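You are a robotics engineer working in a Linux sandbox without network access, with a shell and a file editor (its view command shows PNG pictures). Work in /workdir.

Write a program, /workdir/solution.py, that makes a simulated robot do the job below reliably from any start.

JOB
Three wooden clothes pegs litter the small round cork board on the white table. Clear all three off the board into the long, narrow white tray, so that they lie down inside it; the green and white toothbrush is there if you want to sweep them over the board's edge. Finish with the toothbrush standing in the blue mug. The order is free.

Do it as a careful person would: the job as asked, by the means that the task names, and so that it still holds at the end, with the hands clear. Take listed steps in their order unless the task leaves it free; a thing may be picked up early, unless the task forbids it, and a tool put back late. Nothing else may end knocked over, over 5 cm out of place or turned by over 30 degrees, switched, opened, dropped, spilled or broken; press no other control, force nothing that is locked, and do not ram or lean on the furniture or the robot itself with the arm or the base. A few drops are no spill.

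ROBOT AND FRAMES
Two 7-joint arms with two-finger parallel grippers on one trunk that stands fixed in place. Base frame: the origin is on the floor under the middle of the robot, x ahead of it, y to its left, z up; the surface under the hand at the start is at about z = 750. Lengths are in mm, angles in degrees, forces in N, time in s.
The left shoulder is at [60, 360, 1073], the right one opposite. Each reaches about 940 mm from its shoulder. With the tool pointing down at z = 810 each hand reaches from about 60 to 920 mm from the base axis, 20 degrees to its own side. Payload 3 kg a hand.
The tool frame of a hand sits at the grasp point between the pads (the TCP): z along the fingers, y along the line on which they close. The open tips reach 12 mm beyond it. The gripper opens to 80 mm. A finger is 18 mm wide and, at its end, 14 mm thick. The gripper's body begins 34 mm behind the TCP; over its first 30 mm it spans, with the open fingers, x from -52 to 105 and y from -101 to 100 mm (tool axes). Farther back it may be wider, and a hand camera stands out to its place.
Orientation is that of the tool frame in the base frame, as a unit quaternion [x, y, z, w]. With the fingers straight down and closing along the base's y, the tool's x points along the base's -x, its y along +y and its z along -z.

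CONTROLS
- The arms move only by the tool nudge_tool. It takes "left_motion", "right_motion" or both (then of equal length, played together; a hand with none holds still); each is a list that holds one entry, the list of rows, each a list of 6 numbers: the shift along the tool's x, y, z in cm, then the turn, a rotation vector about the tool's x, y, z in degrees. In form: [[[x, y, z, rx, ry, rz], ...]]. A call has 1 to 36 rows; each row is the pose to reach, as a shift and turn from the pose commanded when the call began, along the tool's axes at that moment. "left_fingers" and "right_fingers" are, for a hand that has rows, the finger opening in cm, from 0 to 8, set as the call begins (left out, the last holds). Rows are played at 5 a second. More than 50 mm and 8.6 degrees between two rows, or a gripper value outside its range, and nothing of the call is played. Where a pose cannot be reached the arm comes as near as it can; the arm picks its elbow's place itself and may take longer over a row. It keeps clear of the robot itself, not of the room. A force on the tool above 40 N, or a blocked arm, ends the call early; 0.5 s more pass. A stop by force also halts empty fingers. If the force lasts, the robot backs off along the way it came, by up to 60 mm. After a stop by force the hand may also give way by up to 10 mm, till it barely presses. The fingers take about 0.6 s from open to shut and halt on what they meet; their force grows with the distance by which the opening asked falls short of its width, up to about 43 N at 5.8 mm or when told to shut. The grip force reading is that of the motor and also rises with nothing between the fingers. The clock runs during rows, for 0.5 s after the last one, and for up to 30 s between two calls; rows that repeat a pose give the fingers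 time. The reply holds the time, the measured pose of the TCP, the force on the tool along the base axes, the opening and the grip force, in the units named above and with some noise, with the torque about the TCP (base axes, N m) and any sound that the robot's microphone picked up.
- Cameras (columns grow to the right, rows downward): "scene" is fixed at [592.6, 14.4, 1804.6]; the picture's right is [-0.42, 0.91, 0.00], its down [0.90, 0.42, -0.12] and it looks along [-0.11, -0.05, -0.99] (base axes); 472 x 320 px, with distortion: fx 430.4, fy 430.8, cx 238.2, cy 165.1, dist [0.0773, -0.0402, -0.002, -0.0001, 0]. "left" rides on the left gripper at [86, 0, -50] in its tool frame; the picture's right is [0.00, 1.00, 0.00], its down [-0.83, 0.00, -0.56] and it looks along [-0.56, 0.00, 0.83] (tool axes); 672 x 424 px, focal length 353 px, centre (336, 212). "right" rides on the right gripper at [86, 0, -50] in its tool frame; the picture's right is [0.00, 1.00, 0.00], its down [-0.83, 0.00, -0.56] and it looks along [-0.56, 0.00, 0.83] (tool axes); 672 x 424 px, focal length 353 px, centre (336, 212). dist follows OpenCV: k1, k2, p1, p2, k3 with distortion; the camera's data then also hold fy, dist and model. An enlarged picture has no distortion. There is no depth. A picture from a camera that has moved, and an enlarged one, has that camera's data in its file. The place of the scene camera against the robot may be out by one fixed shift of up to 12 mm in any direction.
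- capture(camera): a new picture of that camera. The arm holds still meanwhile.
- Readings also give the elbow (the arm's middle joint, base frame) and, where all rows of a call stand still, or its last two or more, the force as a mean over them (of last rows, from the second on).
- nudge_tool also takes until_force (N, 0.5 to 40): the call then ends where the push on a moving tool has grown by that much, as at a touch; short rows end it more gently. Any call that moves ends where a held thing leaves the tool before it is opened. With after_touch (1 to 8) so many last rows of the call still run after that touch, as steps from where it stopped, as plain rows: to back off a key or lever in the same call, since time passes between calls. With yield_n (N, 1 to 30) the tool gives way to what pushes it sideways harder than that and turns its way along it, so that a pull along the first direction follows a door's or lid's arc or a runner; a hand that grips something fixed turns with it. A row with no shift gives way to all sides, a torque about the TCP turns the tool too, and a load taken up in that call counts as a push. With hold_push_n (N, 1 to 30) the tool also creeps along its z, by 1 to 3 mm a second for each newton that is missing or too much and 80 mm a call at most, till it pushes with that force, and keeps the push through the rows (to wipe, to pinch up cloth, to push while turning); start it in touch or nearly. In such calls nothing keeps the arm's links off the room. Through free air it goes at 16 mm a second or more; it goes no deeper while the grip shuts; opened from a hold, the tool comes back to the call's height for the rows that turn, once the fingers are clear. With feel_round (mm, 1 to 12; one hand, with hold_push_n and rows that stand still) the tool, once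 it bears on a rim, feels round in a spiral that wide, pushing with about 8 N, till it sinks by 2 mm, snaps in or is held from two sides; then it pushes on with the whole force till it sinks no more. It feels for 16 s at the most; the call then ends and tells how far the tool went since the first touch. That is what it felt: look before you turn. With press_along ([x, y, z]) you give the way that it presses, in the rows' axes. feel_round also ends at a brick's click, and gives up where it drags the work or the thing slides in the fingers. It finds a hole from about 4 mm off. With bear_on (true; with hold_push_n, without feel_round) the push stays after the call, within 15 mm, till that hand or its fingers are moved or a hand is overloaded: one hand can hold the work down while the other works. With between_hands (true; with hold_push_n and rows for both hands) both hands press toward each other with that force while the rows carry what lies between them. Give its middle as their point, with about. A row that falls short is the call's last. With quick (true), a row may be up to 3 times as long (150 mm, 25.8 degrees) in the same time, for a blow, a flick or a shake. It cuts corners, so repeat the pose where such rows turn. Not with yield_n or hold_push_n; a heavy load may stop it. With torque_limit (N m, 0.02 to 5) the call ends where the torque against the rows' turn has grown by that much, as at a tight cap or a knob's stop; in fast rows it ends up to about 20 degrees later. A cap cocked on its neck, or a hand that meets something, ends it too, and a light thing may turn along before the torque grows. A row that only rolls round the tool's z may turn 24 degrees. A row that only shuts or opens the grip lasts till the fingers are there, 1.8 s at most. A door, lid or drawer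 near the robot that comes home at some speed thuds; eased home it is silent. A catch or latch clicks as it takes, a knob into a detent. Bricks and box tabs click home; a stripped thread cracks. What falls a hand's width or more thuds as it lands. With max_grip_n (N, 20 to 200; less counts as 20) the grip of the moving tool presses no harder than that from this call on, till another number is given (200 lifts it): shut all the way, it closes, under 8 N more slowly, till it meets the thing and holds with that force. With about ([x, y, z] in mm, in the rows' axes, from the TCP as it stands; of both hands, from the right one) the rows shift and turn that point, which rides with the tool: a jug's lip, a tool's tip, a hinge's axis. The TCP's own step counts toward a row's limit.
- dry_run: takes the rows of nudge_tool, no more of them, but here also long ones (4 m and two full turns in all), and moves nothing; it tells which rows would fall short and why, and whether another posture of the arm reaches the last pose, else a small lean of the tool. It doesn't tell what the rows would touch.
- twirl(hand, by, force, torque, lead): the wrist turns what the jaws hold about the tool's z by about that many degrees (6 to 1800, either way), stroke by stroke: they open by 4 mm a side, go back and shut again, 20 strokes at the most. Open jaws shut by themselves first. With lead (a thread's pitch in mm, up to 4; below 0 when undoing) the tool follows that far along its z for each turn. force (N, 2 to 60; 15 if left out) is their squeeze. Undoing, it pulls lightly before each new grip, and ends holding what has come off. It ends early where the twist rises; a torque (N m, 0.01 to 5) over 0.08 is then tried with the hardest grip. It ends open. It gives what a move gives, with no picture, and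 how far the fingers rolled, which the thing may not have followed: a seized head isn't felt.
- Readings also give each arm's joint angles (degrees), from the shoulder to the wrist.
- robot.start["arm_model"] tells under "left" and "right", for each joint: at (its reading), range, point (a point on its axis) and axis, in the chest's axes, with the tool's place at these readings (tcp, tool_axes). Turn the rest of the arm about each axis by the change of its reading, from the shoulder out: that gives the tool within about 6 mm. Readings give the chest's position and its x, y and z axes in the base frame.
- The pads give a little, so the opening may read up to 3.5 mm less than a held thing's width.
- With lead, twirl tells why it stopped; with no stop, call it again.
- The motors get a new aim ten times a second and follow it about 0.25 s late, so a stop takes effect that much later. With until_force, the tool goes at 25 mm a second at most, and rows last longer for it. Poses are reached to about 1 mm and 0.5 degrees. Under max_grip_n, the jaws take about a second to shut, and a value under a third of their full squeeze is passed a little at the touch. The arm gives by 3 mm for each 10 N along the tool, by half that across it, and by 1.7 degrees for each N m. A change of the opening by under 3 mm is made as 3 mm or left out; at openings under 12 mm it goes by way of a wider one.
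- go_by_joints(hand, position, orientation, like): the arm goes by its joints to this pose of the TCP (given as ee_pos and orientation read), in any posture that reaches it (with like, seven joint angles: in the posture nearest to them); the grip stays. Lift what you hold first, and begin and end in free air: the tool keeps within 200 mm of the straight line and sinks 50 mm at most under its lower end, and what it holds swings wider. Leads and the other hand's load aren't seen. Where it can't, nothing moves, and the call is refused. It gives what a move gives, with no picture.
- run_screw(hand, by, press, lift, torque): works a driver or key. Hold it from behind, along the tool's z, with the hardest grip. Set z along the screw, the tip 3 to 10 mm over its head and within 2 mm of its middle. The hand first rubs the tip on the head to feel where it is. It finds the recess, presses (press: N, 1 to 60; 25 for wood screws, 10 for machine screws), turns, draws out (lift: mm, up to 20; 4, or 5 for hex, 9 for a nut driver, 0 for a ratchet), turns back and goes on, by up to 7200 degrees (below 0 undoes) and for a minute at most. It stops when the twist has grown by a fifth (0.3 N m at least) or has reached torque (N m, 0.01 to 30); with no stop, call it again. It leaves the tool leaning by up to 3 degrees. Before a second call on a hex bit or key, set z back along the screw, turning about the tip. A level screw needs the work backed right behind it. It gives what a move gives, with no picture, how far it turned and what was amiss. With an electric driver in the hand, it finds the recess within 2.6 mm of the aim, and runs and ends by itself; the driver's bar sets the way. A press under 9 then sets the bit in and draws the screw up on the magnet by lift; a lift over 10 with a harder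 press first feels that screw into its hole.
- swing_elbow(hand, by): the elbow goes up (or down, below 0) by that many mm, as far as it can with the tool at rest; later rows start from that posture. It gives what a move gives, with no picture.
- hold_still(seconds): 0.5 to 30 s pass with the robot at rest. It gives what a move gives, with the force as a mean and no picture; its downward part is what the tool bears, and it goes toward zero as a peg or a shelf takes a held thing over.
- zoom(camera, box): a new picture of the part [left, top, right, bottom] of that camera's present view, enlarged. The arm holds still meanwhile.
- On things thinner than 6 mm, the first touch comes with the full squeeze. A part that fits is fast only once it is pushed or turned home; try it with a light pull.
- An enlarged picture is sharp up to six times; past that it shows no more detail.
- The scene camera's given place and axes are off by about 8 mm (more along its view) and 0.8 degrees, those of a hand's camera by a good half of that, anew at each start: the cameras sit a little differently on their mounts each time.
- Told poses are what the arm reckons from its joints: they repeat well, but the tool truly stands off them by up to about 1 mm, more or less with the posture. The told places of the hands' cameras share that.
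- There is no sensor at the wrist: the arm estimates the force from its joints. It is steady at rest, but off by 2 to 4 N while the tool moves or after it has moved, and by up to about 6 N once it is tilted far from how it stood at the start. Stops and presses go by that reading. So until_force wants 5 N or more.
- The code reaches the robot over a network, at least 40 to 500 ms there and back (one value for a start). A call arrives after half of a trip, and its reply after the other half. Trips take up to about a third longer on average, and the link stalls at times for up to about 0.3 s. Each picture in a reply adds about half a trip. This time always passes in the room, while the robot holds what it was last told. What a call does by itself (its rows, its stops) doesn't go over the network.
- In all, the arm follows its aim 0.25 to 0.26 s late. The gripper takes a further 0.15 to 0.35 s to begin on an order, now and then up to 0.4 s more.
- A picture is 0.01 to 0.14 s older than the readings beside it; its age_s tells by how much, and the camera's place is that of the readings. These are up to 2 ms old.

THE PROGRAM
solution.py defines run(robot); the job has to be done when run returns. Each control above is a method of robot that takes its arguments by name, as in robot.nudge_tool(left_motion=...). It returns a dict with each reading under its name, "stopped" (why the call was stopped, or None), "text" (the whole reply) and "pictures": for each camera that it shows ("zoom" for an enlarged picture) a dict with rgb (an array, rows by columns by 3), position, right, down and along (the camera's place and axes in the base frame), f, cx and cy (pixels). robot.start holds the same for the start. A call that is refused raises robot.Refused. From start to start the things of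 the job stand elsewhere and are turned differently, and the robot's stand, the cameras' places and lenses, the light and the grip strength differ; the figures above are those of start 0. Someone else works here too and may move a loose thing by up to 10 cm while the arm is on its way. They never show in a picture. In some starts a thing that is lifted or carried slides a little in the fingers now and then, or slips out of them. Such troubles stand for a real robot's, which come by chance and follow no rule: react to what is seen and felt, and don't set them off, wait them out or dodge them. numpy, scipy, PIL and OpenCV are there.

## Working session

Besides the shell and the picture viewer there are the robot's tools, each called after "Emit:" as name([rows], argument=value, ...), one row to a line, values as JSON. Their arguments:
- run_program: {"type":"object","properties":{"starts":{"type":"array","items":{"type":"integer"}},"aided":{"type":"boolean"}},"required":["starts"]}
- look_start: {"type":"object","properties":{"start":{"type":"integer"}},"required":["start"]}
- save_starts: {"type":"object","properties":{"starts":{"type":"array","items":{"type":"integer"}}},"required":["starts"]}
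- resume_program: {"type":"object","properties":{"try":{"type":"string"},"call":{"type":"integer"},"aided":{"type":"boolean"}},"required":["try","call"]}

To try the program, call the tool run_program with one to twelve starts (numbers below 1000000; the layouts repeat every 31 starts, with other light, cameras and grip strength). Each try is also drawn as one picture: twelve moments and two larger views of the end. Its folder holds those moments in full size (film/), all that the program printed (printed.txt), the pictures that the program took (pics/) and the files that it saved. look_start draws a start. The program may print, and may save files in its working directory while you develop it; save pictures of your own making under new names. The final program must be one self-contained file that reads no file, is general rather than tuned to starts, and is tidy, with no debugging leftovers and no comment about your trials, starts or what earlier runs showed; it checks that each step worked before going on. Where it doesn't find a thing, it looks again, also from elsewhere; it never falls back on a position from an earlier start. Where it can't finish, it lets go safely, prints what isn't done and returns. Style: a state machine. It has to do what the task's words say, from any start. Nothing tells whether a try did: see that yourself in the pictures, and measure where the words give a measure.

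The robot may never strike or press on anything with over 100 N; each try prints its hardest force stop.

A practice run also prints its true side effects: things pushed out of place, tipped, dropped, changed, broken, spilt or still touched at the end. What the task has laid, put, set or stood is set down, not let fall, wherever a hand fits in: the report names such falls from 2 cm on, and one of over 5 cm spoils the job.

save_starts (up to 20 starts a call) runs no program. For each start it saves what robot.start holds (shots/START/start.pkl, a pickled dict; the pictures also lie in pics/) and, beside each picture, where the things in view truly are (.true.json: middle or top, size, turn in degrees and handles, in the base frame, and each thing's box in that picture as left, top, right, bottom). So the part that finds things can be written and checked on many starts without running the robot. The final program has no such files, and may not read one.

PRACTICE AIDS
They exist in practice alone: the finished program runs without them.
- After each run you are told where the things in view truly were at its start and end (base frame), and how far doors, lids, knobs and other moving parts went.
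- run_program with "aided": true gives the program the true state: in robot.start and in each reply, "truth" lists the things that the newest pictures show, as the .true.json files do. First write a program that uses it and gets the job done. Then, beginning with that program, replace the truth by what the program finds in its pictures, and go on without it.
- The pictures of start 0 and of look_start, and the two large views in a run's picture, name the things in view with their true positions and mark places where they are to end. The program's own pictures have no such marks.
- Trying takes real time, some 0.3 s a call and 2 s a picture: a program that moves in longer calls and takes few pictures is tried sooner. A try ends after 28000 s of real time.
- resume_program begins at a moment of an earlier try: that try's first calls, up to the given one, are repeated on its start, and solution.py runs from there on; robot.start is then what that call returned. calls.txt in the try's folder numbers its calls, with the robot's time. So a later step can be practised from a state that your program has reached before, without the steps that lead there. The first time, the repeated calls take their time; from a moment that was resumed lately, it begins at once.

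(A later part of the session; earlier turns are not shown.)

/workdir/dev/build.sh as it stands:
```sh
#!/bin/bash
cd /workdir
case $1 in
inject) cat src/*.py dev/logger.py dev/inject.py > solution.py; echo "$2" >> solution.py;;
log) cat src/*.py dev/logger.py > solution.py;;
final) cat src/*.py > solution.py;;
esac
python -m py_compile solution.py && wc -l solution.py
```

```bash
cd /workdir && for s in 204 224 70 201 221; do echo == $s; grep -E "CHOOSE_GRASP ->|PICK_BRUSH ->|!!|held|kept" runs/027_start$s/trace.txt | cut -c1-220; done; cp /tmp/log026.py solution.py
```

```text
== 204
 91   143s CHOOSE_GRASP -> PICK_BRUSH left [481, 340, 1180, 0, 0, 0] w80.1 cpu 2.7 plan_brush ([541, -235, 766, -168, 28, 0], [-9, 0, 11], 38, [0, 0])
 92   146s PICK_BRUSH -> LOOK_AT_MUG left [541, -235, 788, -168, 28, 0] w11.9 cpu 0.7 
102   171s LOOK_AT_MUG -> CARRY_BRUSH left [699, -53, 990, -39, -15, 0] w11.6 cpu 0.9 mug [708, -169, 271] held [-13, 0, 6, -28]
still held 11.6
105   178s CARRY_BRUSH -> FINISH left [699, -53, 990, -39, -15, 0] w11.6 cpu 0.0 mug [708, -169, 271] held [-13, 0, 6, -28]
  !! call 109 FINISH stopped in row 26 (left hand): the held thing left the tool; the commanded pose is now the measured one [698.5, -52.8, 796.3] [-1.4, -1.7, -0.7] 0.0
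== 224
 97   170s CHOOSE_GRASP -> PICK_BRUSH right [482, -263, 949, 6, 5, 0] w79.9 cpu 0.8 plan_brush ([478, -307, 766, 132, 28, 0], [-9, 0, 11], 38, [0, 0])
 97   170s PICK_BRUSH -> LOOK_AT_MUG right [477, -307, 791, 132, 28, 0] w12.2 cpu 0.1 
  !! call 107 LOOK_AT_MUG stopped in row 6 (right hand): the held thing left the tool; the commanded pose is now the measured one [520.0, -259.9, 847.5] [0.2, 0.6, 0.7] 0.0
106   189s LOOK_AT_MUG -> CHECK_MUG right [520, -260, 893, 101, 20, 0] w25.9 cpu 0.3 mug [696, -203, 640] held [-13, 0, 6, -28]
== 70
 93   158s CHOOSE_GRASP -> PICK_BRUSH right [347, -128, 944, 31, 25, 0] w80.1 cpu 2.1 plan_brush ([309, -200, 766, 88, 28, 0], [-9, 0, 11], 38, [0, 0])
 93   158s PICK_BRUSH -> LOOK_AT_MUG right [308, -200, 791, 88, 28, 0] w11.2 cpu 0.1 
102   176s LOOK_AT_MUG -> CARRY_BRUSH right [584, -51, 1002, 22, 0, 0] w11.2 cpu 0.9 mug [654, -115, 45] held [-13, 0, 6, -28]
still held 11.4
105   181s CARRY_BRUSH -> FINISH right [584, -52, 1002, 22, 0, 0] w11.4 cpu 0.0 mug [654, -115, 45] held [-13, 0, 6, -28]
== 201
 90   142s CHOOSE_GRASP -> PICK_BRUSH right [480, -340, 1180, 0, 0, 0] w79.9 cpu 3.6 plan_shift ([621, -13, 763, 166, 0, 0], [-65, 0, 8], 38, [0, 0])
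 91   146s PICK_BRUSH -> LAY_BRUSH right [622, -12, 788, 166, 0, 0] w13.9 cpu 0.3 
115   198s CHOOSE_GRASP -> PICK_BRUSH left [373, -36, 949, -46, 5, 0] w77.6 cpu 0.6 plan_brush ([451, -41, 766, -1, 28, 0], [-9, 0, 11], 38, [0, 0])
115   198s PICK_BRUSH -> LOOK_AT_MUG left [451, -40, 791, -1, 28, 0] w11.8 cpu 0.1 
124   214s LOOK_AT_MUG -> CARRY_BRUSH left [712, 185, 1001, -22, 0, 0] w11.8 cpu 0.7 mug [717, 90, 20] held [-13, 0, 6, -28]
still held 11.8
127   220s CARRY_BRUSH -> FINISH left [712, 185, 1001, -22, 0, 0] w11.8 cpu 0.0 mug [717, 90, 20] held [-13, 0, 6, -28]
== 221
 91   174s CHOOSE_GRASP -> PICK_BRUSH right [479, -340, 1180, 0, 0, 0] w80.1 cpu 4.8 plan_shift ([463, -407, 765, 45, 20, 0], [-11, 0, 11], 38, [0, 0])
 92   178s PICK_BRUSH -> LAY_BRUSH right [464, -408, 790, 45, 20, 0] w12.0 cpu 0.2 
113   232s CHOOSE_GRASP -> PICK_BRUSH right [409, 90, 949, 57, 5, 0] w80.1 cpu 0.6 plan_brush ([394, 160, 766, 0, 28, 0], [-9, 0, 11], 38, [0, 0])
113   232s PICK_BRUSH -> LOOK_AT_MUG right [394, 161, 791, 0, 28, 0] w10.8 cpu 0.1 
122   250s LOOK_AT_MUG -> CARRY_BRUSH right [517, -130, 1002, 17, 0, 0] w10.8 cpu 0.7 mug [582, -200, 335] held [-13, 0, 6, -28]
still held 10.8
125   256s CARRY_BRUSH -> FINISH right [517, -130, 1002, 17, 0, 0] w10.8 cpu 0.0 mug [582, -200, 335] held [-13, 0, 6, -28]
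```

```bash
cd /workdir && dev/build.sh final && awk 'length>120 {print FILENAME": "FNR}' solution.py; grep -nE "pickle|truth|imwrite|open\(" solution.py; sed -n '/def find_tray/,/^def mug_shape/p;/    def survey/,/    def choose_task/p' solution.py; md5sum solution.py
```

```text
1881 solution.py
def find_tray(views, board, guess, least):
    """The tray, at the guess or anywhere near the board, if its rim stands out at least that much; or None.

    The straight wall and the rest must both show, which an edge of the table does not; a raised board rests on it."""
    points, inward = tray_outline()
    straight = points[:, 1] == TRAY_HALF_WIDTH
    lines = points + np.array([0, 3.5, -3.5])[:, None, None] * inward

    def score(parameters):
        at, ridges = Tray(*parameters).points(lines), []
        for view in views:
            rim, inside, outside = view.at('white', at)
            ridges.append(np.clip(rim - inside, -0.15, 0.15) + np.clip(rim - outside, -0.15, 0.15))
        return merged(ridges).mean() / 0.3

    def merit(parameters):
        return score(parameters) + 0.1 * (board[2] == BOARD_TOP and Tray(*parameters).depth(board) > -15)

    bright = BrightLines(views, [*board[:2], TRAY_RIM], 290, 290)
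    outlines = {yaw: Tray(0, 0, yaw).points(points) for yaw in range(0, 360, 2)}
    options = np.array([(*bright.match(rim[straight], rim[~straight]), yaw) for yaw, rim in outlines.items()])
    starts = [options[i, 1:] for i, in peaks(options[:, 0], 9, 8)]
    if guess is not None:
        starts.append([*guess.centre[:2], guess.yaw])
    best = max((climb(score, start, [2, 2, 1.5]) for start in starts), key=merit, default=None)
    return Tray(*best) if best is not None and merit(best) > least else None


def mug_shape(parameters):
    def survey(self):
        """Find the things of the job and what stands around them; from the second time on, the tray from closer by."""
        room = self.room
        self.overview += self.sweep(self.visits[State.SURVEY] - 1)
        views = self.overview
        if not views:
            return State.FINISH
        self.others = {find: find(views) or known for find, known in self.others.items()}
        room.table_front, wall = table_bounds(views)
        room.sprayers, room.bystanders = self.others[find_sprayer][:1], sum(self.others.values(), [wall])
        room.mug = find_mug(views, room.mug) or room.mug
        board, tray = find_board(views), None
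        if board is not None:
            closer = self.look_by(self.nearest_first(board), board, 340) if self.visits[State.SURVEY] > 1 else []
            tray = find_tray(closer or views, board, room.tray, 0.22)
        if tray is not None:
            room.board, room.tray = board, tray
        if not self.brush_done:
            room.brush = self.brush = find_brush(views, room) or self.brush
        if not all((tray, room.mug, self.brush, *self.others.values())) and self.visits[State.SURVEY] < MOST_SURVEYS:
            return State.SURVEY
        self.overview = []
        return State.CHOOSE_TASK

    def choose_task(self):
eb3cb0885cc1ae4f41a3ed9d6079f70e  solution.py
```

Emit:
run_program(starts=[241,242,243,244,245,246,247,229,230,332,233,271])

```text
start 241: the program ran to its end; ended at 204 s after 122 calls; force stops 0; side effects: none; picture: runs/028_start241/film.png
truly, at the start (base frame, mm): clothes peg middle [568.0, 128.0, 784.0], turned -3.0 degrees; drip tray middle [655.0, 147.0, 761.0], turned -2.0 degrees; clothes peg middle [571.0, 184.0, 784.0], turned -3.0 degrees; clothes peg middle [569.0, 156.0, 784.0], turned -3.0 degrees; old toothbrush middle [406.0, -4.0, 758.0], turned -111.0 degrees; mug middle [708.0, 40.0, 797.0], turned 178.0 degrees; spray bottle trigger middle [630.0, -260.0, 975.0], turned to -0.0 degrees (shut 0.0, open 20.0); spray bottle middle [665.0, -272.0, 885.0], turned -20.0 degrees; coaster middle [567.0, 162.0, 776.0], turned -3.0 degrees; measuring jug middle [670.0, -427.0, 822.0], turned -90.0 degrees
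truly, at the end (base frame, mm): clothes peg middle [672.0, 131.0, 758.0], turned 0.0 degrees; drip tray middle [655.0, 146.0, 761.0], turned -2.0 degrees; clothes peg middle [678.0, 164.0, 758.0], turned -2.0 degrees; clothes peg middle [681.0, 148.0, 758.0], turned 1.0 degrees; old toothbrush middle [725.0, -42.0, 838.0], turned -89.0 degrees; mug middle [707.0, -22.0, 797.0], turned -178.0 degrees; spray bottle trigger middle [630.0, -260.0, 975.0], turned to -0.0 degrees (shut 0.0, open 20.0); spray bottle middle [665.0, -272.0, 885.0], turned -20.0 degrees; measuring jug middle [670.0, -427.0, 822.0], turned -90.0 degrees; coaster middle [567.0, 162.0, 776.0], turned -3.0 degrees
truly, parts that move: spray bottle trigger turns from 0 (shut) to 20 (open) degrees: -0 at the start, -0 to -0 on the way, -0 at the end; blue cold water paddle turns from 0 (shut) to 20 (open) degrees: -0 at the start, -0 to -0 on the way, -0 at the end; red hot water paddle turns from 0 (shut) to 20 (open) degrees: -0 at the start, -0 to -0 on the way, -0 at the end

start 242: the program ran to its end; ended at 255 s after 142 calls; force stops 0; side effects: none; picture: runs/028_start242/film.png
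truly, at the start (base frame, mm): clothes peg middle [574.0, 159.0, 784.0], turned 68.0 degrees; drip tray middle [585.0, 248.0, 761.0], turned 69.0 degrees; clothes peg middle [522.0, 180.0, 784.0], turned 68.0 degrees; clothes peg middle [548.0, 169.0, 784.0], turned 68.0 degrees; old toothbrush middle [512.0, -65.0, 758.0], turned -109.0 degrees; mug middle [621.0, -181.0, 797.0], turned -102.0 degrees; spray bottle trigger middle [644.0, -308.0, 975.0], turned to -0.0 degrees (shut 0.0, open 20.0); blue cold water paddle middle [850.0, 398.0, 950.0], turned to -0.0 degrees (shut 0.0, open 20.0); red hot water paddle middle [854.0, 500.0, 950.0], turned to -0.0 degrees (shut 0.0, open 20.0); spray bottle middle [679.0, -320.0, 885.0], turned -20.0 degrees; coaster middle [542.0, 169.0, 776.0], turned 68.0 degrees
truly, at the end (base frame, mm): clothes peg middle [603.0, 257.0, 758.0], turned 72.0 degrees; drip tray middle [585.0, 248.0, 761.0], turned 69.0 degrees; clothes peg middle [576.0, 275.0, 758.0], turned 69.0 degrees; clothes peg middle [592.0, 273.0, 758.0], turned 72.0 degrees; old toothbrush middle [643.0, -171.0, 838.0], turned -28.0 degrees; mug middle [621.0, -181.0, 797.0], turned -102.0 degrees; spray bottle trigger middle [644.0, -308.0, 975.0], turned to -0.0 degrees (shut 0.0, open 20.0); spray bottle middle [679.0, -320.0, 885.0], turned -20.0 degrees; measuring jug middle [683.0, -475.0, 822.0], turned -90.0 degrees; coaster middle [542.0, 169.0, 776.0], turned 68.0 degrees; dispenser plug middle [770.0, -575.0, 930.0], turned 180.0 degrees
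truly, parts that move: spray bottle trigger turns from 0 (shut) to 20 (open) degrees: -0 at the start, -0 to -0 on the way, -0 at the end; blue cold water paddle turns from 0 (shut) to 20 (open) degrees: -0 at the start, -0 to -0 on the way, -0 at the end; red hot water paddle turns from 0 (shut) to 20 (open) degrees: -0 at the start, -0 to -0 on the way, -0 at the end

start 243: the program ran to its end; ended at 190 s after 120 calls; force stops 0; side effects: none; picture: runs/028_start243/film.png
truly, at the start (base frame, mm): clothes peg middle [701.0, 182.0, 784.0], turned 173.0 degrees; drip tray middle [612.0, 168.0, 761.0], turned 174.0 degrees; clothes peg middle [694.0, 126.0, 784.0], turned 173.0 degrees; clothes peg middle [697.0, 154.0, 784.0], turned 173.0 degrees; old toothbrush middle [475.0, -135.0, 758.0], turned 65.0 degrees; mug middle [680.0, -84.0, 797.0], turned -16.0 degrees; spray bottle trigger middle [580.0, -309.0, 975.0], turned to -0.0 degrees (shut 0.0, open 20.0); spray bottle middle [615.0, -321.0, 885.0], turned -20.0 degrees; blue cold water paddle middle [850.0, 348.0, 950.0], turned to -0.0 degrees (shut 0.0, open 20.0); red hot water paddle middle [854.0, 450.0, 950.0], turned to -0.0 degrees (shut 0.0, open 20.0); coaster middle [699.0, 148.0, 776.0], turned 173.0 degrees; measuring jug middle [620.0, -476.0, 822.0], turned -90.0 degrees
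truly, at the end (base frame, mm): clothes peg middle [598.0, 181.0, 758.0], turned 176.0 degrees; drip tray middle [612.0, 168.0, 761.0], turned 174.0 degrees; clothes peg middle [588.0, 151.0, 758.0], turned 175.0 degrees; clothes peg middle [585.0, 168.0, 758.0], turned 176.0 degrees; old toothbrush middle [666.0, -59.0, 838.0], turned 76.0 degrees; mug middle [680.0, -84.0, 797.0], turned -16.0 degrees; spray bottle trigger middle [580.0, -309.0, 975.0], turned to -0.0 degrees (shut 0.0, open 20.0); spray bottle middle [615.0, -321.0, 885.0], turned -20.0 degrees; measuring jug middle [620.0, -476.0, 822.0], turned -90.0 degrees; blue cold water paddle middle [850.0, 348.0, 950.0], turned to -0.0 degrees (shut 0.0, open 20.0)
truly, parts that move: spray bottle trigger turns from 0 (shut) to 20 (open) degrees: -0 at the start, -0 to -0 on the way, -0 at the end; blue cold water paddle turns from 0 (shut) to 20 (open) degrees: -0 at the start, -0 to -0 on the way, -0 at the end; red hot water paddle turns from 0 (shut) to 20 (open) degrees: -0 at the start, -0 to -0 on the way, -0 at the end

start 244: the program ran to its end; ended at 223 s after 126 calls; force stops 0; side effects: none; picture: runs/028_start244/film.png
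truly, at the start (base frame, mm): clothes peg middle [626.0, 97.0, 784.0], turned 110.0 degrees; drip tray middle [574.0, 170.0, 761.0], turned 111.0 degrees; clothes peg middle [574.0, 77.0, 784.0], turned 110.0 degrees; clothes peg middle [600.0, 87.0, 784.0], turned 110.0 degrees; old toothbrush middle [415.0, -198.0, 758.0], turned 85.0 degrees; mug middle [650.0, -251.0, 797.0], turned -95.0 degrees; blue cold water paddle middle [850.0, 348.0, 950.0], turned to -0.0 degrees (shut 0.0, open 20.0); coaster middle [595.0, 83.0, 776.0], turned 110.0 degrees; spray bottle middle [529.0, -370.0, 885.0], turned -20.0 degrees; red hot water paddle middle [854.0, 450.0, 950.0], turned to -0.0 degrees (shut 0.0, open 20.0)
truly, at the end (base frame, mm): clothes peg middle [581.0, 188.0, 758.0], turned 113.0 degrees; drip tray middle [574.0, 170.0, 761.0], turned 111.0 degrees; clothes peg middle [549.0, 182.0, 758.0], turned 112.0 degrees; clothes peg middle [561.0, 192.0, 758.0], turned 113.0 degrees; old toothbrush middle [669.0, -243.0, 838.0], turned -28.0 degrees; mug middle [650.0, -251.0, 797.0], turned -95.0 degrees; spray bottle trigger middle [494.0, -358.0, 975.0], turned to -0.0 degrees (shut 0.0, open 20.0); spray bottle middle [529.0, -370.0, 885.0], turned -20.0 degrees; measuring jug middle [533.0, -525.0, 822.0], turned -90.0 degrees
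truly, parts that move: blue cold water paddle turns from 0 (shut) to 20 (open) degrees: -0 at the start, -0 to -0 on the way, -0 at the end; red hot water paddle turns from 0 (shut) to 20 (open) degrees: -0 at the start, -0 to -0 on the way, -0 at the end; spray bottle trigger turns from 0 (shut) to 20 (open) degrees: -0 at the start, -0 to -0 on the way, -0 at the end

start 245: the program ran to its end; ended at 258 s after 146 calls; force stops 0; side effects: none; picture: runs/028_start245/film.png
truly, at the start (base frame, mm): clothes peg middle [491.0, 86.0, 784.0], turned -91.0 degrees; drip tray middle [514.0, 0.0, 761.0], turned -90.0 degrees; clothes peg middle [547.0, 86.0, 784.0], turned -91.0 degrees; clothes peg middle [519.0, 86.0, 784.0], turned -91.0 degrees; old toothbrush middle [359.0, -432.0, 758.0], turned -139.0 degrees; mug middle [680.0, -33.0, 797.0], turned 69.0 degrees; spray bottle trigger middle [546.0, -408.0, 975.0], turned to -0.0 degrees (shut 0.0, open 20.0); spray bottle middle [581.0, -420.0, 885.0], turned -20.0 degrees; coaster middle [525.0, 88.0, 776.0], turned -91.0 degrees; blue cold water paddle middle [850.0, 298.0, 950.0], turned to -0.0 degrees (shut 0.0, open 20.0); measuring jug middle [585.0, -575.0, 822.0], turned -90.0 degrees; red hot water paddle middle [854.0, 400.0, 950.0], turned to -0.0 degrees (shut 0.0, open 20.0)
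truly, at the end (base frame, mm): clothes peg middle [502.0, -19.0, 758.0], turned -90.0 degrees; drip tray middle [514.0, -1.0, 761.0], turned -90.0 degrees; clothes peg middle [533.0, -27.0, 758.0], turned -89.0 degrees; clothes peg middle [517.0, -26.0, 758.0], turned -90.0 degrees; old toothbrush middle [672.0, -30.0, 838.0], turned 92.0 degrees; mug middle [681.0, -33.0, 797.0], turned 69.0 degrees; spray bottle trigger middle [546.0, -408.0, 975.0], turned to -0.0 degrees (shut 0.0, open 20.0); spray bottle middle [581.0, -420.0, 885.0], turned -20.0 degrees; blue cold water paddle middle [850.0, 298.0, 950.0], turned to -0.0 degrees (shut 0.0, open 20.0); measuring jug middle [585.0, -575.0, 822.0], turned -90.0 degrees; red hot water paddle middle [854.0, 400.0, 950.0], turned to -0.0 degrees (shut 0.0, open 20.0)
truly, parts that move: spray bottle trigger turns from 0 (shut) to 20 (open) degrees: -0 at the start, -0 to -0 on the way, -0 at the end; blue cold water paddle turns from 0 (shut) to 20 (open) degrees: -0 at the start, -0 to -0 on the way, -0 at the end; red hot water paddle turns from 0 (shut) to 20 (open) degrees: -0 at the start, -0 to -0 on the way, -0 at the end

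start 246: the program ran to its end; ended at 246 s after 125 calls; force stops 0; side effects: none; picture: runs/028_start246/film.png
truly, at the start (base frame, mm): clothes peg middle [701.0, 257.0, 784.0], turned -156.0 degrees; drip tray middle [632.0, 200.0, 761.0], turned -155.0 degrees; clothes peg middle [724.0, 206.0, 784.0], turned -156.0 degrees; clothes peg middle [713.0, 232.0, 784.0], turned -156.0 degrees; old toothbrush middle [474.0, -271.0, 758.0], turned -169.0 degrees; mug middle [623.0, -24.0, 797.0], turned 159.0 degrees; spray bottle trigger middle [519.0, -358.0, 975.0], turned to -0.0 degrees (shut 0.0, open 20.0); spray bottle middle [554.0, -370.0, 885.0], turned -20.0 degrees; coaster middle [717.0, 227.0, 776.0], turned -156.0 degrees; blue cold water paddle middle [900.0, 348.0, 950.0], turned to -0.0 degrees (shut 0.0, open 20.0)
truly, at the end (base frame, mm): clothes peg middle [610.0, 203.0, 758.0], turned -155.0 degrees; drip tray middle [630.0, 200.0, 761.0], turned -155.0 degrees; clothes peg middle [618.0, 172.0, 758.0], turned -155.0 degrees; clothes peg middle [612.0, 187.0, 758.0], turned -155.0 degrees; old toothbrush middle [639.0, -50.0, 838.0], turned -90.0 degrees; mug middle [623.0, -24.0, 797.0], turned 159.0 degrees; spray bottle trigger middle [519.0, -358.0, 975.0], turned to -0.0 degrees (shut 0.0, open 20.0); spray bottle middle [554.0, -370.0, 885.0], turned -20.0 degrees; measuring jug middle [559.0, -525.0, 822.0], turned -90.0 degrees
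truly, parts that move: spray bottle trigger turns from 0 (shut) to 20 (open) degrees: -0 at the start, -0 to -0 on the way, -0 at the end; blue cold water paddle turns from 0 (shut) to 20 (open) degrees: -0 at the start, -0 to -0 on the way, -0 at the end; red hot water paddle turns from 0 (shut) to 20 (open) degrees: -0 at the start, -0 to -0 on the way, -0 at the end

start 247: the program ran to its end; ended at 264 s after 123 calls; force stops 0; side effects: none; picture: runs/028_start247/film.png
truly, at the start (base frame, mm): clothes peg middle [694.0, -72.0, 784.0], turned 84.0 degrees; drip tray middle [679.0, 16.0, 761.0], turned 85.0 degrees; clothes peg middle [638.0, -67.0, 784.0], turned 84.0 degrees; clothes peg middle [666.0, -70.0, 784.0], turned 84.0 degrees; old toothbrush middle [512.0, -58.0, 758.0], turned 172.0 degrees; mug middle [690.0, -174.0, 797.0], turned 1.0 degrees; spray bottle trigger middle [580.0, -314.0, 975.0], turned to -0.0 degrees (shut 0.0, open 20.0); spray bottle middle [615.0, -326.0, 885.0], turned -20.0 degrees; blue cold water paddle middle [850.0, 348.0, 950.0], turned to -0.0 degrees (shut 0.0, open 20.0); measuring jug middle [620.0, -481.0, 822.0], turned -90.0 degrees; dry dropping middle [711.0, 328.0, 752.0], turned -35.0 degrees; red hot water paddle middle [854.0, 451.0, 950.0], turned to -0.0 degrees (shut 0.0, open 20.0); dispenser plug middle [770.0, -625.0, 930.0], turned 180.0 degrees; coaster middle [660.0, -71.0, 776.0], turned 84.0 degrees
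truly, at the end (base frame, mm): clothes peg middle [688.0, 14.0, 758.0], turned 85.0 degrees; drip tray middle [679.0, 17.0, 761.0], turned 85.0 degrees; clothes peg middle [662.0, 49.0, 758.0], turned 83.0 degrees; clothes peg middle [675.0, 27.0, 758.0], turned -96.0 degrees; old toothbrush middle [690.0, -183.0, 838.0], turned -27.0 degrees; mug middle [690.0, -174.0, 797.0], turned 1.0 degrees; spray bottle trigger middle [580.0, -314.0, 975.0], turned to -0.0 degrees (shut 0.0, open 20.0); spray bottle middle [615.0, -326.0, 885.0], turned -20.0 degrees; measuring jug middle [620.0, -481.0, 822.0], turned -90.0 degrees; blue cold water paddle middle [850.0, 348.0, 950.0], turned to -0.0 degrees (shut 0.0, open 20.0)
truly, parts that move: spray bottle trigger turns from 0 (shut) to 20 (open) degrees: -0 at the start, -0 to -0 on the way, -0 at the end; blue cold water paddle turns from 0 (shut) to 20 (open) degrees: -0 at the start, -0 to -0 on the way, -0 at the end; red hot water paddle turns from 0 (shut) to 20 (open) degrees: -0 at the start, -0 to -0 on the way, -0 at the end

start 229: the program ran to its end; ended at 221 s after 123 calls; force stops 0; side effects: none; picture: runs/028_start229/film.png
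truly, at the start (base frame, mm): clothes peg middle [486.0, 104.0, 784.0], turned -16.0 degrees; drip tray middle [576.0, 102.0, 761.0], turned -15.0 degrees; clothes peg middle [502.0, 158.0, 784.0], turned -16.0 degrees; clothes peg middle [494.0, 131.0, 784.0], turned -16.0 degrees; old toothbrush middle [447.0, -310.0, 758.0], turned -93.0 degrees; mug middle [670.0, -218.0, 797.0], turned 84.0 degrees; spray bottle trigger middle [641.0, -358.0, 975.0], turned to -0.0 degrees (shut 0.0, open 20.0); blue cold water paddle middle [850.0, 348.0, 950.0], turned to -0.0 degrees (shut 0.0, open 20.0); spray bottle middle [676.0, -370.0, 885.0], turned -20.0 degrees; red hot water paddle middle [854.0, 450.0, 950.0], turned to -0.0 degrees (shut 0.0, open 20.0); coaster middle [493.0, 137.0, 776.0], turned -16.0 degrees; dry dropping middle [711.0, 328.0, 752.0], turned -35.0 degrees; measuring jug middle [681.0, -525.0, 822.0], turned -90.0 degrees; water dispenser middle [990.0, 397.0, 942.0], turned -92.0 degrees
truly, at the end (base frame, mm): clothes peg middle [589.0, 84.0, 758.0], turned -15.0 degrees; drip tray middle [576.0, 102.0, 761.0], turned -15.0 degrees; clothes peg middle [606.0, 113.0, 758.0], turned -15.0 degrees; clothes peg middle [597.0, 98.0, 758.0], turned -17.0 degrees; old toothbrush middle [682.0, -250.0, 837.0], turned -44.0 degrees; mug middle [670.0, -218.0, 797.0], turned 84.0 degrees; spray bottle trigger middle [641.0, -358.0, 975.0], turned to -0.0 degrees (shut 0.0, open 20.0); spray bottle middle [676.0, -370.0, 885.0], turned -20.0 degrees; blue cold water paddle middle [850.0, 348.0, 950.0], turned to -0.0 degrees (shut 0.0, open 20.0)
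truly, parts that move: spray bottle trigger turns from 0 (shut) to 20 (open) degrees: -0 at the start, -0 to -0 on the way, -0 at the end; blue cold water paddle turns from 0 (shut) to 20 (open) degrees: -0 at the start, -0 to -0 on the way, -0 at the end; red hot water paddle turns from 0 (shut) to 20 (open) degrees: -0 at the start, -0 to -0 on the way, -0 at the end

start 230: the program ran to its end; ended at 246 s after 138 calls; force stops 0; side effects: none; picture: runs/028_start230/film.png
truly, at the start (base frame, mm): clothes peg middle [556.0, -86.0, 784.0], turned 30.0 degrees; drip tray middle [619.0, -22.0, 761.0], turned 31.0 degrees; clothes peg middle [528.0, -37.0, 784.0], turned 30.0 degrees; clothes peg middle [542.0, -62.0, 784.0], turned 30.0 degrees; old toothbrush middle [423.0, -339.0, 758.0], turned 137.0 degrees; mug middle [566.0, -188.0, 797.0], turned -157.0 degrees; spray bottle trigger middle [580.0, -370.0, 975.0], turned to -0.0 degrees (shut 0.0, open 20.0); spray bottle middle [615.0, -382.0, 885.0], turned -20.0 degrees; measuring jug middle [620.0, -537.0, 822.0], turned -90.0 degrees; coaster middle [537.0, -58.0, 776.0], turned 30.0 degrees; blue cold water paddle middle [850.0, 298.0, 950.0], turned to -0.0 degrees (shut 0.0, open 20.0); red hot water paddle middle [854.0, 401.0, 950.0], turned to -0.0 degrees (shut 0.0, open 20.0); dispenser plug middle [770.0, -675.0, 930.0], turned 180.0 degrees
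truly, at the end (base frame, mm): clothes peg middle [639.0, -28.0, 758.0], turned 34.0 degrees; drip tray middle [619.0, -22.0, 761.0], turned 31.0 degrees; clothes peg middle [628.0, 6.0, 758.0], turned 31.0 degrees; clothes peg middle [642.0, -6.0, 758.0], turned 34.0 degrees; old toothbrush middle [588.0, -162.0, 837.0], turned 73.0 degrees; mug middle [566.0, -188.0, 797.0], turned -157.0 degrees; spray bottle trigger middle [580.0, -370.0, 975.0], turned to -0.0 degrees (shut 0.0, open 20.0); spray bottle middle [615.0, -382.0, 885.0], turned -20.0 degrees; measuring jug middle [620.0, -537.0, 822.0], turned -90.0 degrees; blue cold water paddle middle [850.0, 298.0, 950.0], turned to -0.0 degrees (shut 0.0, open 20.0); red hot water paddle middle [854.0, 401.0, 950.0], turned to -0.0 degrees (shut 0.0, open 20.0)
truly, parts that move: spray bottle trigger turns from 0 (shut) to 20 (open) degrees: -0 at the start, -0 to -0 on the way, -0 at the end; blue cold water paddle turns from 0 (shut) to 20 (open) degrees: -0 at the start, -0 to -0 on the way, -0 at the end; red hot water paddle turns from 0 (shut) to 20 (open) degrees: -0 at the start, -0 to -0 on the way, -0 at the end

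start 332: the program ran to its end; ended at 210 s after 119 calls; force stops 0; side effects: none; picture: runs/028_start332/film.png
truly, at the start (base frame, mm): clothes peg middle [434.0, 186.0, 784.0], turned -91.0 degrees; drip tray middle [457.0, 100.0, 761.0], turned -90.0 degrees; clothes peg middle [490.0, 186.0, 784.0], turned -91.0 degrees; clothes peg middle [462.0, 186.0, 784.0], turned -91.0 degrees; old toothbrush middle [420.0, -110.0, 758.0], turned 56.0 degrees; mug middle [624.0, 40.0, 797.0], turned -104.0 degrees; spray bottle trigger middle [489.0, -308.0, 975.0], turned to -0.0 degrees (shut 0.0, open 20.0); coaster middle [468.0, 188.0, 776.0], turned -91.0 degrees; spray bottle middle [524.0, -320.0, 885.0], turned -20.0 degrees; measuring jug middle [528.0, -475.0, 822.0], turned -90.0 degrees
truly, at the end (base frame, mm): clothes peg middle [447.0, 70.0, 758.0], turned -86.0 degrees; drip tray middle [457.0, 100.0, 761.0], turned -90.0 degrees; clothes peg middle [476.0, 78.0, 758.0], turned -90.0 degrees; clothes peg middle [462.0, 75.0, 758.0], turned -88.0 degrees; old toothbrush middle [630.0, 38.0, 838.0], turned -88.0 degrees; mug middle [624.0, 40.0, 797.0], turned -104.0 degrees; spray bottle trigger middle [489.0, -308.0, 975.0], turned to -0.0 degrees (shut 0.0, open 20.0); spray bottle middle [524.0, -320.0, 885.0], turned -20.0 degrees; measuring jug middle [528.0, -475.0, 822.0], turned -90.0 degrees; coaster middle [468.0, 189.0, 776.0], turned -90.0 degrees
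truly, parts that move: spray bottle trigger turns from 0 (shut) to 20 (open) degrees: -0 at the start, -0 to -0 on the way, -0 at the end; blue cold water paddle turns from 0 (shut) to 20 (open) degrees: -0 at the start, -0 to -0 on the way, -0 at the end; red hot water paddle turns from 0 (shut) to 20 (open) degrees: -0 at the start, -0 to -0 on the way, -0 at the end

start 233: the program ran to its end; ended at 326 s after 148 calls; force stops 0; side effects: none; picture: runs/028_start233/film.png
truly, at the start (base frame, mm): clothes peg middle [714.0, 74.0, 784.0], turned 132.0 degrees; drip tray middle [638.0, 122.0, 761.0], turned 133.0 degrees; clothes peg middle [672.0, 36.0, 784.0], turned 132.0 degrees; clothes peg middle [693.0, 55.0, 784.0], turned 132.0 degrees; old toothbrush middle [338.0, -333.0, 758.0], turned -78.0 degrees; mug middle [655.0, -351.0, 797.0], turned -175.0 degrees; spray bottle trigger middle [478.0, -358.0, 975.0], turned to -0.0 degrees (shut 0.0, open 20.0); spray bottle middle [513.0, -370.0, 885.0], turned -20.0 degrees; measuring jug middle [517.0, -525.0, 822.0], turned -90.0 degrees; dispenser plug middle [770.0, -625.0, 930.0], turned 180.0 degrees; coaster middle [690.0, 49.0, 776.0], turned 132.0 degrees
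truly, at the end (base frame, mm): clothes peg middle [637.0, 140.0, 758.0], turned 135.0 degrees; drip tray middle [638.0, 122.0, 761.0], turned 133.0 degrees; clothes peg middle [609.0, 124.0, 758.0], turned 133.0 degrees; clothes peg middle [619.0, 139.0, 758.0], turned 136.0 degrees; old toothbrush middle [661.0, -333.0, 838.0], turned 120.0 degrees; mug middle [655.0, -351.0, 797.0], turned -175.0 degrees; spray bottle trigger middle [478.0, -358.0, 975.0], turned to -0.0 degrees (shut 0.0, open 20.0); spray bottle middle [513.0, -370.0, 885.0], turned -20.0 degrees; measuring jug middle [517.0, -525.0, 822.0], turned -90.0 degrees
truly, parts that move: spray bottle trigger turns from 0 (shut) to 20 (open) degrees: -0 at the start, -0 to -0 on the way, -0 at the end; red hot water paddle turns from 0 (shut) to 20 (open) degrees: -0 at the start, -0 to -0 on the way, -0 at the end; blue cold water paddle turns from 0 (shut) to 20 (open) degrees: -0 at the start, -0 to -0 on the way, -0 at the end

start 271: the program ran to its end; ended at 190 s after 119 calls; force stops 0; side effects: none; picture: runs/028_start271/film.png
truly, at the start (base frame, mm): clothes peg middle [476.0, 305.0, 784.0], turned -91.0 degrees; drip tray middle [499.0, 218.0, 761.0], turned -90.0 degrees; clothes peg middle [532.0, 304.0, 784.0], turned -91.0 degrees; clothes peg middle [504.0, 304.0, 784.0], turned -91.0 degrees; old toothbrush middle [294.0, 129.0, 758.0], turned -60.0 degrees; mug middle [614.0, 130.0, 797.0], turned 70.0 degrees; spray bottle trigger middle [530.0, -190.0, 975.0], turned to -0.0 degrees (shut 0.0, open 20.0); coaster middle [510.0, 306.0, 776.0], turned -91.0 degrees; spray bottle middle [565.0, -202.0, 885.0], turned -20.0 degrees; red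 hot water paddle middle [804.0, 451.0, 950.0], turned to -0.0 degrees (shut 0.0, open 20.0)
truly, at the end (base frame, mm): clothes peg middle [485.0, 201.0, 758.0], turned -89.0 degrees; drip tray middle [497.0, 217.0, 761.0], turned -90.0 degrees; clothes peg middle [516.0, 194.0, 758.0], turned -90.0 degrees; clothes peg middle [499.0, 193.0, 758.0], turned -91.0 degrees; old toothbrush middle [613.0, 94.0, 838.0], turned -75.0 degrees; mug middle [614.0, 130.0, 797.0], turned 70.0 degrees; spray bottle trigger middle [530.0, -190.0, 975.0], turned to -0.0 degrees (shut 0.0, open 20.0); spray bottle middle [565.0, -202.0, 885.0], turned -20.0 degrees; measuring jug middle [570.0, -357.0, 822.0], turned -90.0 degrees; coaster middle [510.0, 306.0, 776.0], turned -91.0 degrees; dispenser plug middle [720.0, -625.0, 930.0], turned 180.0 degrees
truly, parts that move: spray bottle trigger turns from 0 (shut) to 20 (open) degrees: -0 at the start, -0 to -0 on the way, -0 at the end; red hot water paddle turns from 0 (shut) to 20 (open) degrees: -0 at the start, -0 to -0 on the way, -0 at the end; blue cold water paddle turns from 0 (shut) to 20 (open) degrees: -0 at the start, -0 to -0 on the way, -0 at the end
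```

```bash
cd /workdir && md5sum solution.py && wc -l solution.py && ls runs | grep '^028' && ls runs/028_start241 && head -50 runs/028_start230/calls.txt && cat runs/028_start*/printed.txt | head -50
```

```text
eb3cb0885cc1ae4f41a3ed9d6079f70e  solution.py
1881 solution.py
028_start229
028_start230
028_start233
028_start241
028_start242
028_start243
028_start244
028_start245
028_start246
028_start247
028_start271
028_start332
calls.txt
film
film.png
pics
printed.txt
solution.py
1 1.8 s nudge_tool
2 3.7 s nudge_tool
3 4.9 s hold_still
4 5.1 s capture
5 6.9 s nudge_tool
6 8.1 s hold_still
7 8.3 s capture
8 10.7 s nudge_tool
9 11.8 s hold_still
10 12.0 s capture
11 13.4 s nudge_tool
12 15.0 s nudge_tool
13 16.2 s hold_still
14 16.4 s capture
15 18.2 s nudge_tool
16 19.4 s hold_still
17 19.6 s capture
18 22.1 s nudge_tool
19 23.2 s hold_still
20 23.5 s capture
21 31.8 s nudge_tool
22 33.0 s hold_still
23 33.1 s capture
24 34.6 s nudge_tool
25 35.8 s hold_still
26 36.0 s capture
27 41.2 s nudge_tool
28 42.4 s hold_still
29 42.5 s capture
30 43.6 s nudge_tool
31 46.7 s nudge_tool
32 48.9 s nudge_tool
33 50.0 s nudge_tool
34 54.4 s nudge_tool
35 56.6 s nudge_tool
36 59.6 s nudge_tool
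37 60.5 s nudge_tool
38 62.0 s nudge_tool
39 64.5 s nudge_tool
40 66.2 s nudge_tool
41 67.4 s hold_still
42 67.6 s capture
43 69.0 s nudge_tool
44 70.2 s hold_still
45 70.3 s capture
46 79.7 s nudge_tool
47 81.3 s nudge_tool
48 82.5 s hold_still
49 82.7 s capture
50 83.9 s nudge_tool
```

```bash
cd /workdir && sed -n 1,330p solution.py
```

```text
"""Clear the clothes pegs off the cork board into the tray and stand the toothbrush in the mug.

Lengths are in mm and angles in degrees, in the base frame. A pose is [x, y, z, yaw, pitch, roll]
of a tool: with all angles zero the fingers point down and the hand's camera is on the robot's
side; a positive pitch raises the camera's side.
"""
from collections import Counter, namedtuple
from copy import copy
from enum import Enum, auto
from itertools import product

import cv2
import numpy as np
from scipy import ndimage
from scipy.optimize import minimize
from scipy.spatial.transform import Rotation

# Sizes of the things, and the heights at which they rest.
TABLE = 750.0
TRAY_FLOOR, TRAY_RIM, TRAY_HALF_LENGTH, TRAY_HALF_WIDTH = 753.0, 773.0, 111.0, 35.0
BOARD_TOP, BOARD_RADIUS = 779.0, 50.0
PEG_COUNT, PEG_SIZE = 3, np.array([72.0, 12.4, 10.0])
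MUG_FLOOR, MUG_RIM, MUG_RADIUS = 758.0, 845.0, 39.0
BRUSH_HALF_LENGTH, BRUSH_AXIS, BRUSH_ON_RIM = 95.0, 754.5, 849.5

# The hand, in its tool frame.
DOWN = np.diag([-1.0, 1.0, -1.0])
CAMERA_AT = np.array([86.4, 0.0, -50.0])
CAMERA_AXES = np.array([[0, 1, 0], [-0.8268, 0, -0.5625], [-0.5625, 0, 0.8268]]).T
CAMERA_DOWN_PITCH = 34.0
WIDE_OPEN = 80.0
UP = np.array([0.0, 0.0, 1.0, 0.0, 0.0, 0.0])

ROOM_TO_TRAVEL, ROOM_TO_WORK = 15.0, 3.0
TOUCH_FORCE = 7.0


# ---------------------------------------------------------------- geometry

def wrap(angle, middle=0.0):
    """The same angle within half a turn of middle."""
    return (angle - middle + 180.0) % 360.0 - 180.0 + middle


def heading(yaw):
    """Level unit vector(s) at that yaw."""
    a = np.radians(yaw)
    return np.stack([np.cos(a), np.sin(a), np.zeros_like(a)], -1)


def bearing(vector):
    return np.degrees(np.arctan2(vector[..., 1], vector[..., 0]))


def turned(yaw, pitch=0.0, roll=0.0):
    """Rotation matrix (or matrices) from yaw, pitch and roll."""
    angles = np.stack(np.broadcast_arrays(yaw, pitch, roll), -1)
    return Rotation.from_euler('ZYX', angles, degrees=True).as_matrix()


def tool_axes(pose):
    return turned(pose[..., 3], pose[..., 4], pose[..., 5]) @ DOWN


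def pose_of(position, axes):
    return np.r_[position, Rotation.from_matrix(axes @ DOWN).as_euler('ZYX', degrees=True)]


def placed(points, pose):
    """Points of the tool frame in the base frame, for one pose or many."""
    return points @ np.swapaxes(tool_axes(pose), -1, -2) + pose[..., None, :3]


def grid(*values):
    """All combinations of these values, one in each row."""
    return np.stack(np.meshgrid(*values, indexing='ij'), -1).reshape(-1, len(values)).astype(float)


def balls(radius, xs, ys, zs):
    return grid(xs, ys, zs, [radius])


def steps(way, step=40.0, turn=7.0):
    """Closely spaced poses along a list of poses, with a short rest at each corner."""
    poses = []
    for a, b in zip(way[:-1], way[1:]):
        count = max(np.linalg.norm((b - a)[:3]) / step, np.abs((b - a)[3:]).sum() / turn, 1.0)
        poses.extend(np.linspace(a, b, int(np.ceil(count)) + 1))
    return np.array(poses[1:])


HAND_BALLS = np.concatenate([
    balls(8, [-14, 14], np.linspace(-94, 94, 13), [-42, -70, -102]),
    balls(9, [-43], [-10, 10], [-52, -75]),
    balls(11, [81, 97], [-9, 9], [-52, -72]),
    balls(14, [38, 60], [0], [-84]),
    balls(46, [0], [0], [-140, -180, -225]),
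    balls(32, [-45, 45], [-45, 45], [-125])])


def finger_points(opening):
    """Points on the tips and edges of both fingers."""
    tip = grid(np.linspace(-8.8, 8.8, 6), np.linspace(0, 14, 5), [12])
    flanks = [(x, y, z) for x in (-8.8, 0, 8.8)
              for z, thickness in ((5, 14), (-2, 14), (-7, 14), (-11, 19), (-17, 21), (-25, 26))
              for y in (0, thickness)]
    finger = np.r_[tip, flanks] + [0, opening / 2, 0]
    return np.r_[finger, finger * [1, -1, 1]]


class Bar:
    """A long thing: its middle, the yaw of its x axis and how far that axis rises."""

    def __init__(self, centre, yaw, rise=0.0):
        self.centre, self.yaw, self.rise = np.array(centre, float), float(yaw), float(rise)
        self.axes = turned(self.yaw, -self.rise)

    def points(self, own):
        """Points of its own frame in the base frame."""
        return np.asarray(own, float) @ self.axes.T + self.centre

    def own(self, points):
        return (points - self.centre) @ self.axes

    def shift_to(self, other, pose):
        """How a pose has to change to keep its place on this thing if the thing is really at other."""
        return np.r_[other.points(self.own(pose[:3])) - pose[:3], other.yaw - self.yaw, 0, 0]


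def gap_between(a, b, own_point):
    """How far apart the same point is on two sightings of one thing."""
    return np.linalg.norm(a.points(own_point) - b.points(own_point))


class Tray(Bar):
    """The tray. In its frame the straight wall is on the +y side and the bowed one on the -y side."""

    def __init__(self, x, y, yaw):
        super().__init__([x, y, 0.0], yaw)

    @staticmethod
    def bow(x):
        return 0.00195 * x ** 2 - TRAY_HALF_WIDTH

    def depth(self, points):
        """How far points lie inside the line of the rim."""
        x, y, _ = np.moveaxis(self.own(points), -1, 0)
        return np.minimum.reduce([TRAY_HALF_LENGTH - np.abs(x), TRAY_HALF_WIDTH - y, y - self.bow(x)])

    def height(self, points):
        depth = self.depth(points)
        return np.where(depth < -2, TABLE, np.interp(depth, [1.5, 5.0], [TRAY_RIM, TRAY_FLOOR]))


Mug = namedtuple('Mug', 'centre handle_yaw')
# An upright box with rounded corners; a low one is something that the fingers work in and around.
Solid = namedtuple('Solid', 'x y yaw half_x half_y radius bottom top low', defaults=(False,))
TRUNK = Solid(0, 0, 0, 110, 360, 20, 0, 1100)


def distance_to(solids, spheres):
    """The gap between each sphere (x, y, z, radius) and the nearest solid."""
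    nearest = np.full(spheres.shape[:-1], np.inf)
    for s in solids:
        cos, sin, _ = heading(s.yaw)
        dx, dy = spheres[..., 0] - s.x, spheres[..., 1] - s.y
        a, b = np.abs(dx * cos + dy * sin) - s.half_x, np.abs(dy * cos - dx * sin) - s.half_y
        side = np.hypot(np.maximum(a, 0), np.maximum(b, 0)) + np.minimum(np.maximum(a, b), 0) - s.radius
        over = np.maximum(s.bottom - spheres[..., 2], spheres[..., 2] - s.top)
        gap = np.hypot(np.maximum(side, 0), np.maximum(over, 0)) + np.minimum(np.maximum(side, over), 0)
        nearest = np.minimum(nearest, gap)
    return nearest - spheres[..., 3]


# ---------------------------------------------------------------- the arms

class Arm:
    """One arm: its kinematics, its latest readings, its moves and its camera."""

    def __init__(self, robot, side):
        self.robot, self.side = robot, side
        model = robot.start['arm_model'][side]
        chest, chest_axes = np.array(robot.start['chest position']), np.array(robot.start['chest axes'])
        self.zero, self.limits = np.radians(model['at']), np.radians(model['range'])
        self.axes = np.array(model['axis']) @ chest_axes
        self.axes /= np.linalg.norm(self.axes, axis=1, keepdims=True)
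        self.pivots = np.array(model['point']) @ chest_axes + chest
        self.tcp = np.array(model['tcp']) @ chest_axes + chest
        self.tool = Rotation.from_matrix((np.array(model['tool_axes']) @ chest_axes).T).as_matrix()
        self.shoulder = self.pivots[0]
        self.free_roll = np.sign(self.axes[6, 2]) * np.mean(model['range'][6])
        self.rest = np.array([480.0, np.sign(self.shoulder[1]) * 340.0, 1180.0, 0.0, 0.0, 0.0])
        self.pose, self.gripping = np.zeros(6), False
        self.read(robot.start)
        self.first_pose = self.pose
        self.camera = Camera(robot.start['pictures'][side], self.width)

    def read(self, reply):
        axes = Rotation.from_quat(reply[self.side + '_orientation']).as_matrix()
        pose = pose_of(reply[self.side + '_ee_pos'], axes)
        pose[3] = wrap(pose[3], self.pose[3])
        self.pose = pose
        self.joints = np.radians(reply[self.side + '_joint angles'])
        self.width = reply[self.side + '_width']

    def easy_yaw(self, position):
        """The yaw that leaves the wrist the most roll either way at that place."""
        return bearing(position[..., :3] - self.shoulder) + self.free_roll

    def unwound(self, pose):
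        """The same pose with its yaw counted so that the wrist can roll there."""
        return np.r_[pose[:3], wrap(pose[3], self.easy_yaw(pose)), pose[4:]]

    def chain(self, joints):
        """The tool's position and axes, and each joint's axis and pivot."""
        turns = Rotation.from_rotvec(self.axes * (joints - self.zero)[:, None]).as_matrix()
        turn, shift, axes, pivots = np.eye(3), np.zeros(3), [], []
        for axis, pivot, own_turn in zip(self.axes, self.pivots, turns):
            axes.append(turn @ axis)
            pivots.append(turn @ pivot + shift)
            turn = turn @ own_turn
            shift = pivots[-1] - turn @ pivot
        return turn @ self.tcp + shift, turn @ self.tool, np.array(axes), np.array(pivots)

    def solve(self, joints, poses):
        """Yield the joint angles at each pose, with whether the pose is reached in comfort."""
        low, high = self.limits[:, 0] + np.radians(7), self.limits[:, 1] - np.radians(7)
        low[3], low[5] = np.radians(25), np.radians(10)  # the elbow and the wrist stay bent
        low, high = np.minimum(low, joints - 0.02), np.maximum(high, joints + 0.02)
        for pose, wanted in zip(poses, tool_axes(poses)):
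            for _ in range(2):
                tcp, tool, axes, pivots = self.chain(joints)
                jacobian = np.r_[np.cross(axes, tcp - pivots).T / 300, axes.T]
                error = np.r_[(pose[:3] - tcp) / 300, Rotation.from_matrix(wanted @ tool.T).as_rotvec()]
                change = jacobian.T @ np.linalg.solve(jacobian @ jacobian.T + 1e-4 * np.eye(6), error)
                joints = joints + change
            yield joints, np.abs(change).max() < 0.05 and (joints > low).all() and (joints < high).all()

    def follow(self, joints, poses):
        """The joint angles along these poses, or None if one of them is not reached in comfort."""
        track = []
        for joints, reached in self.solve(joints, poses):
            if not reached:
                return None
            track.append(joints)
        return track

    def reaches(self, pose):
        return list(self.solve(self.zero, steps([self.first_pose, pose], 50.0, 10.0)))[-1][1]

    def link_balls(self, joints):
        """Spheres that enclose the arm from the shoulder to the wrist."""
        _, _, axes, pivots = self.chain(joints)
        elbow, wrist = pivots[3], pivots[4]
        middles = np.r_[np.linspace(pivots[0], pivots[2], 4), np.linspace(elbow, wrist, 7),
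                        elbow + np.outer([-65, 65], axes[3]), wrist + np.outer([-45, 45], axes[5])]
        return np.c_[middles, np.repeat([70.0, 65.0, 45.0], [11, 2, 2])]

    def solids(self):
        """The arm as it stands, as obstacles for the other one."""
        hand = np.r_[balls(65, [0], [-70, 0, 70], [-45]), balls(70, [0], [0], [-140, -220]),
                     balls(50, [88], [0], [-60])]
        hand[:, :3] = placed(hand[:, :3], self.pose)
        return [Solid(x, y, 0, 0, 0, r, z - r, z + r)
                for x, y, z, r in np.r_[hand, self.link_balls(self.joints)]]

    def move(self, *way, opening=None, step=40.0, **options):
        """Move through these poses; returns why the move was stopped early, or None."""
        if opening is not None:
            options[self.side + '_fingers'], self.gripping = float(opening) / 10, opening == 0
        poses = steps([self.pose, *way], step)
        while len(poses):
            axes = tool_axes(self.pose)
            turns = Rotation.from_matrix(axes.T @ tool_axes(poses[:36])).as_rotvec(degrees=True)
            count = int(np.argmax(np.r_[np.linalg.norm(turns, axis=1) > 160, True]))
            rows = np.c_[(poses[:count, :3] - self.pose[:3]) @ axes / 10, turns[:count]]
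            reply = self.robot.nudge_tool(**{self.side + '_motion': [rows.tolist()]}, **options)
            self.read(reply)
            if reply['stopped']:
                return reply['stopped']
            poses = poses[count:]
        return None

    def feel(self, *way, step=5.0):
        """Move slowly through these poses until something is touched."""
        self.move(*way, step=step, until_force=TOUCH_FORCE)

    def lower(self, goal, beyond):
        """Sink to goal and that far beyond it, the last part very slowly, until something is touched."""
        self.feel(goal + UP * 6)
        if self.near(goal + UP * 6, 2.5):
            self.feel(goal - UP * beyond, step=1.0)

    def grip(self, opening):
        """Set the fingers and wait for them; if they are stopped, go on a little higher."""
        if self.move(self.pose, self.pose, opening=opening):
            self.move(self.pose + UP, self.pose + UP, opening=opening)

    def near(self, pose, slack=4.0):
        miss = pose - self.pose
        return np.linalg.norm(miss[:3]) < slack and np.abs(miss[3:]).max() < slack

    def look(self):
        self.read(self.robot.hold_still(seconds=0.5))
        return View(self.robot.capture(camera=self.side)['pictures'][self.side], self.camera, self.width)


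# A move to goal with the fingers that far open and the spheres of load in hand. A leg of work
# goes straight and lets the fingers near the low things; any other may take a way round.
Leg = namedtuple('Leg', 'goal opening work load', defaults=(False, None))


class Room:
    """What is known of the things around the robot, and the ways that keep clear of them."""

    def __init__(self, arms):
        self.arms = arms
        self.tray = self.board = self.mug = self.brush = self.table_front = None
        self.pegs, self.bystanders, self.sprayers = [], [], []

    def without(self, peg):
        room = copy(self)
        room.pegs = [other for other in self.pegs if other is not peg]
        return room

    def level_under(self, point):
        """The height of the board, the tray's floor or the table under a point."""
        if np.linalg.norm((point - self.board)[:2]) < BOARD_RADIUS:
            return self.board[2]
        return TRAY_FLOOR if self.tray.depth(point) > 0 else TABLE
```

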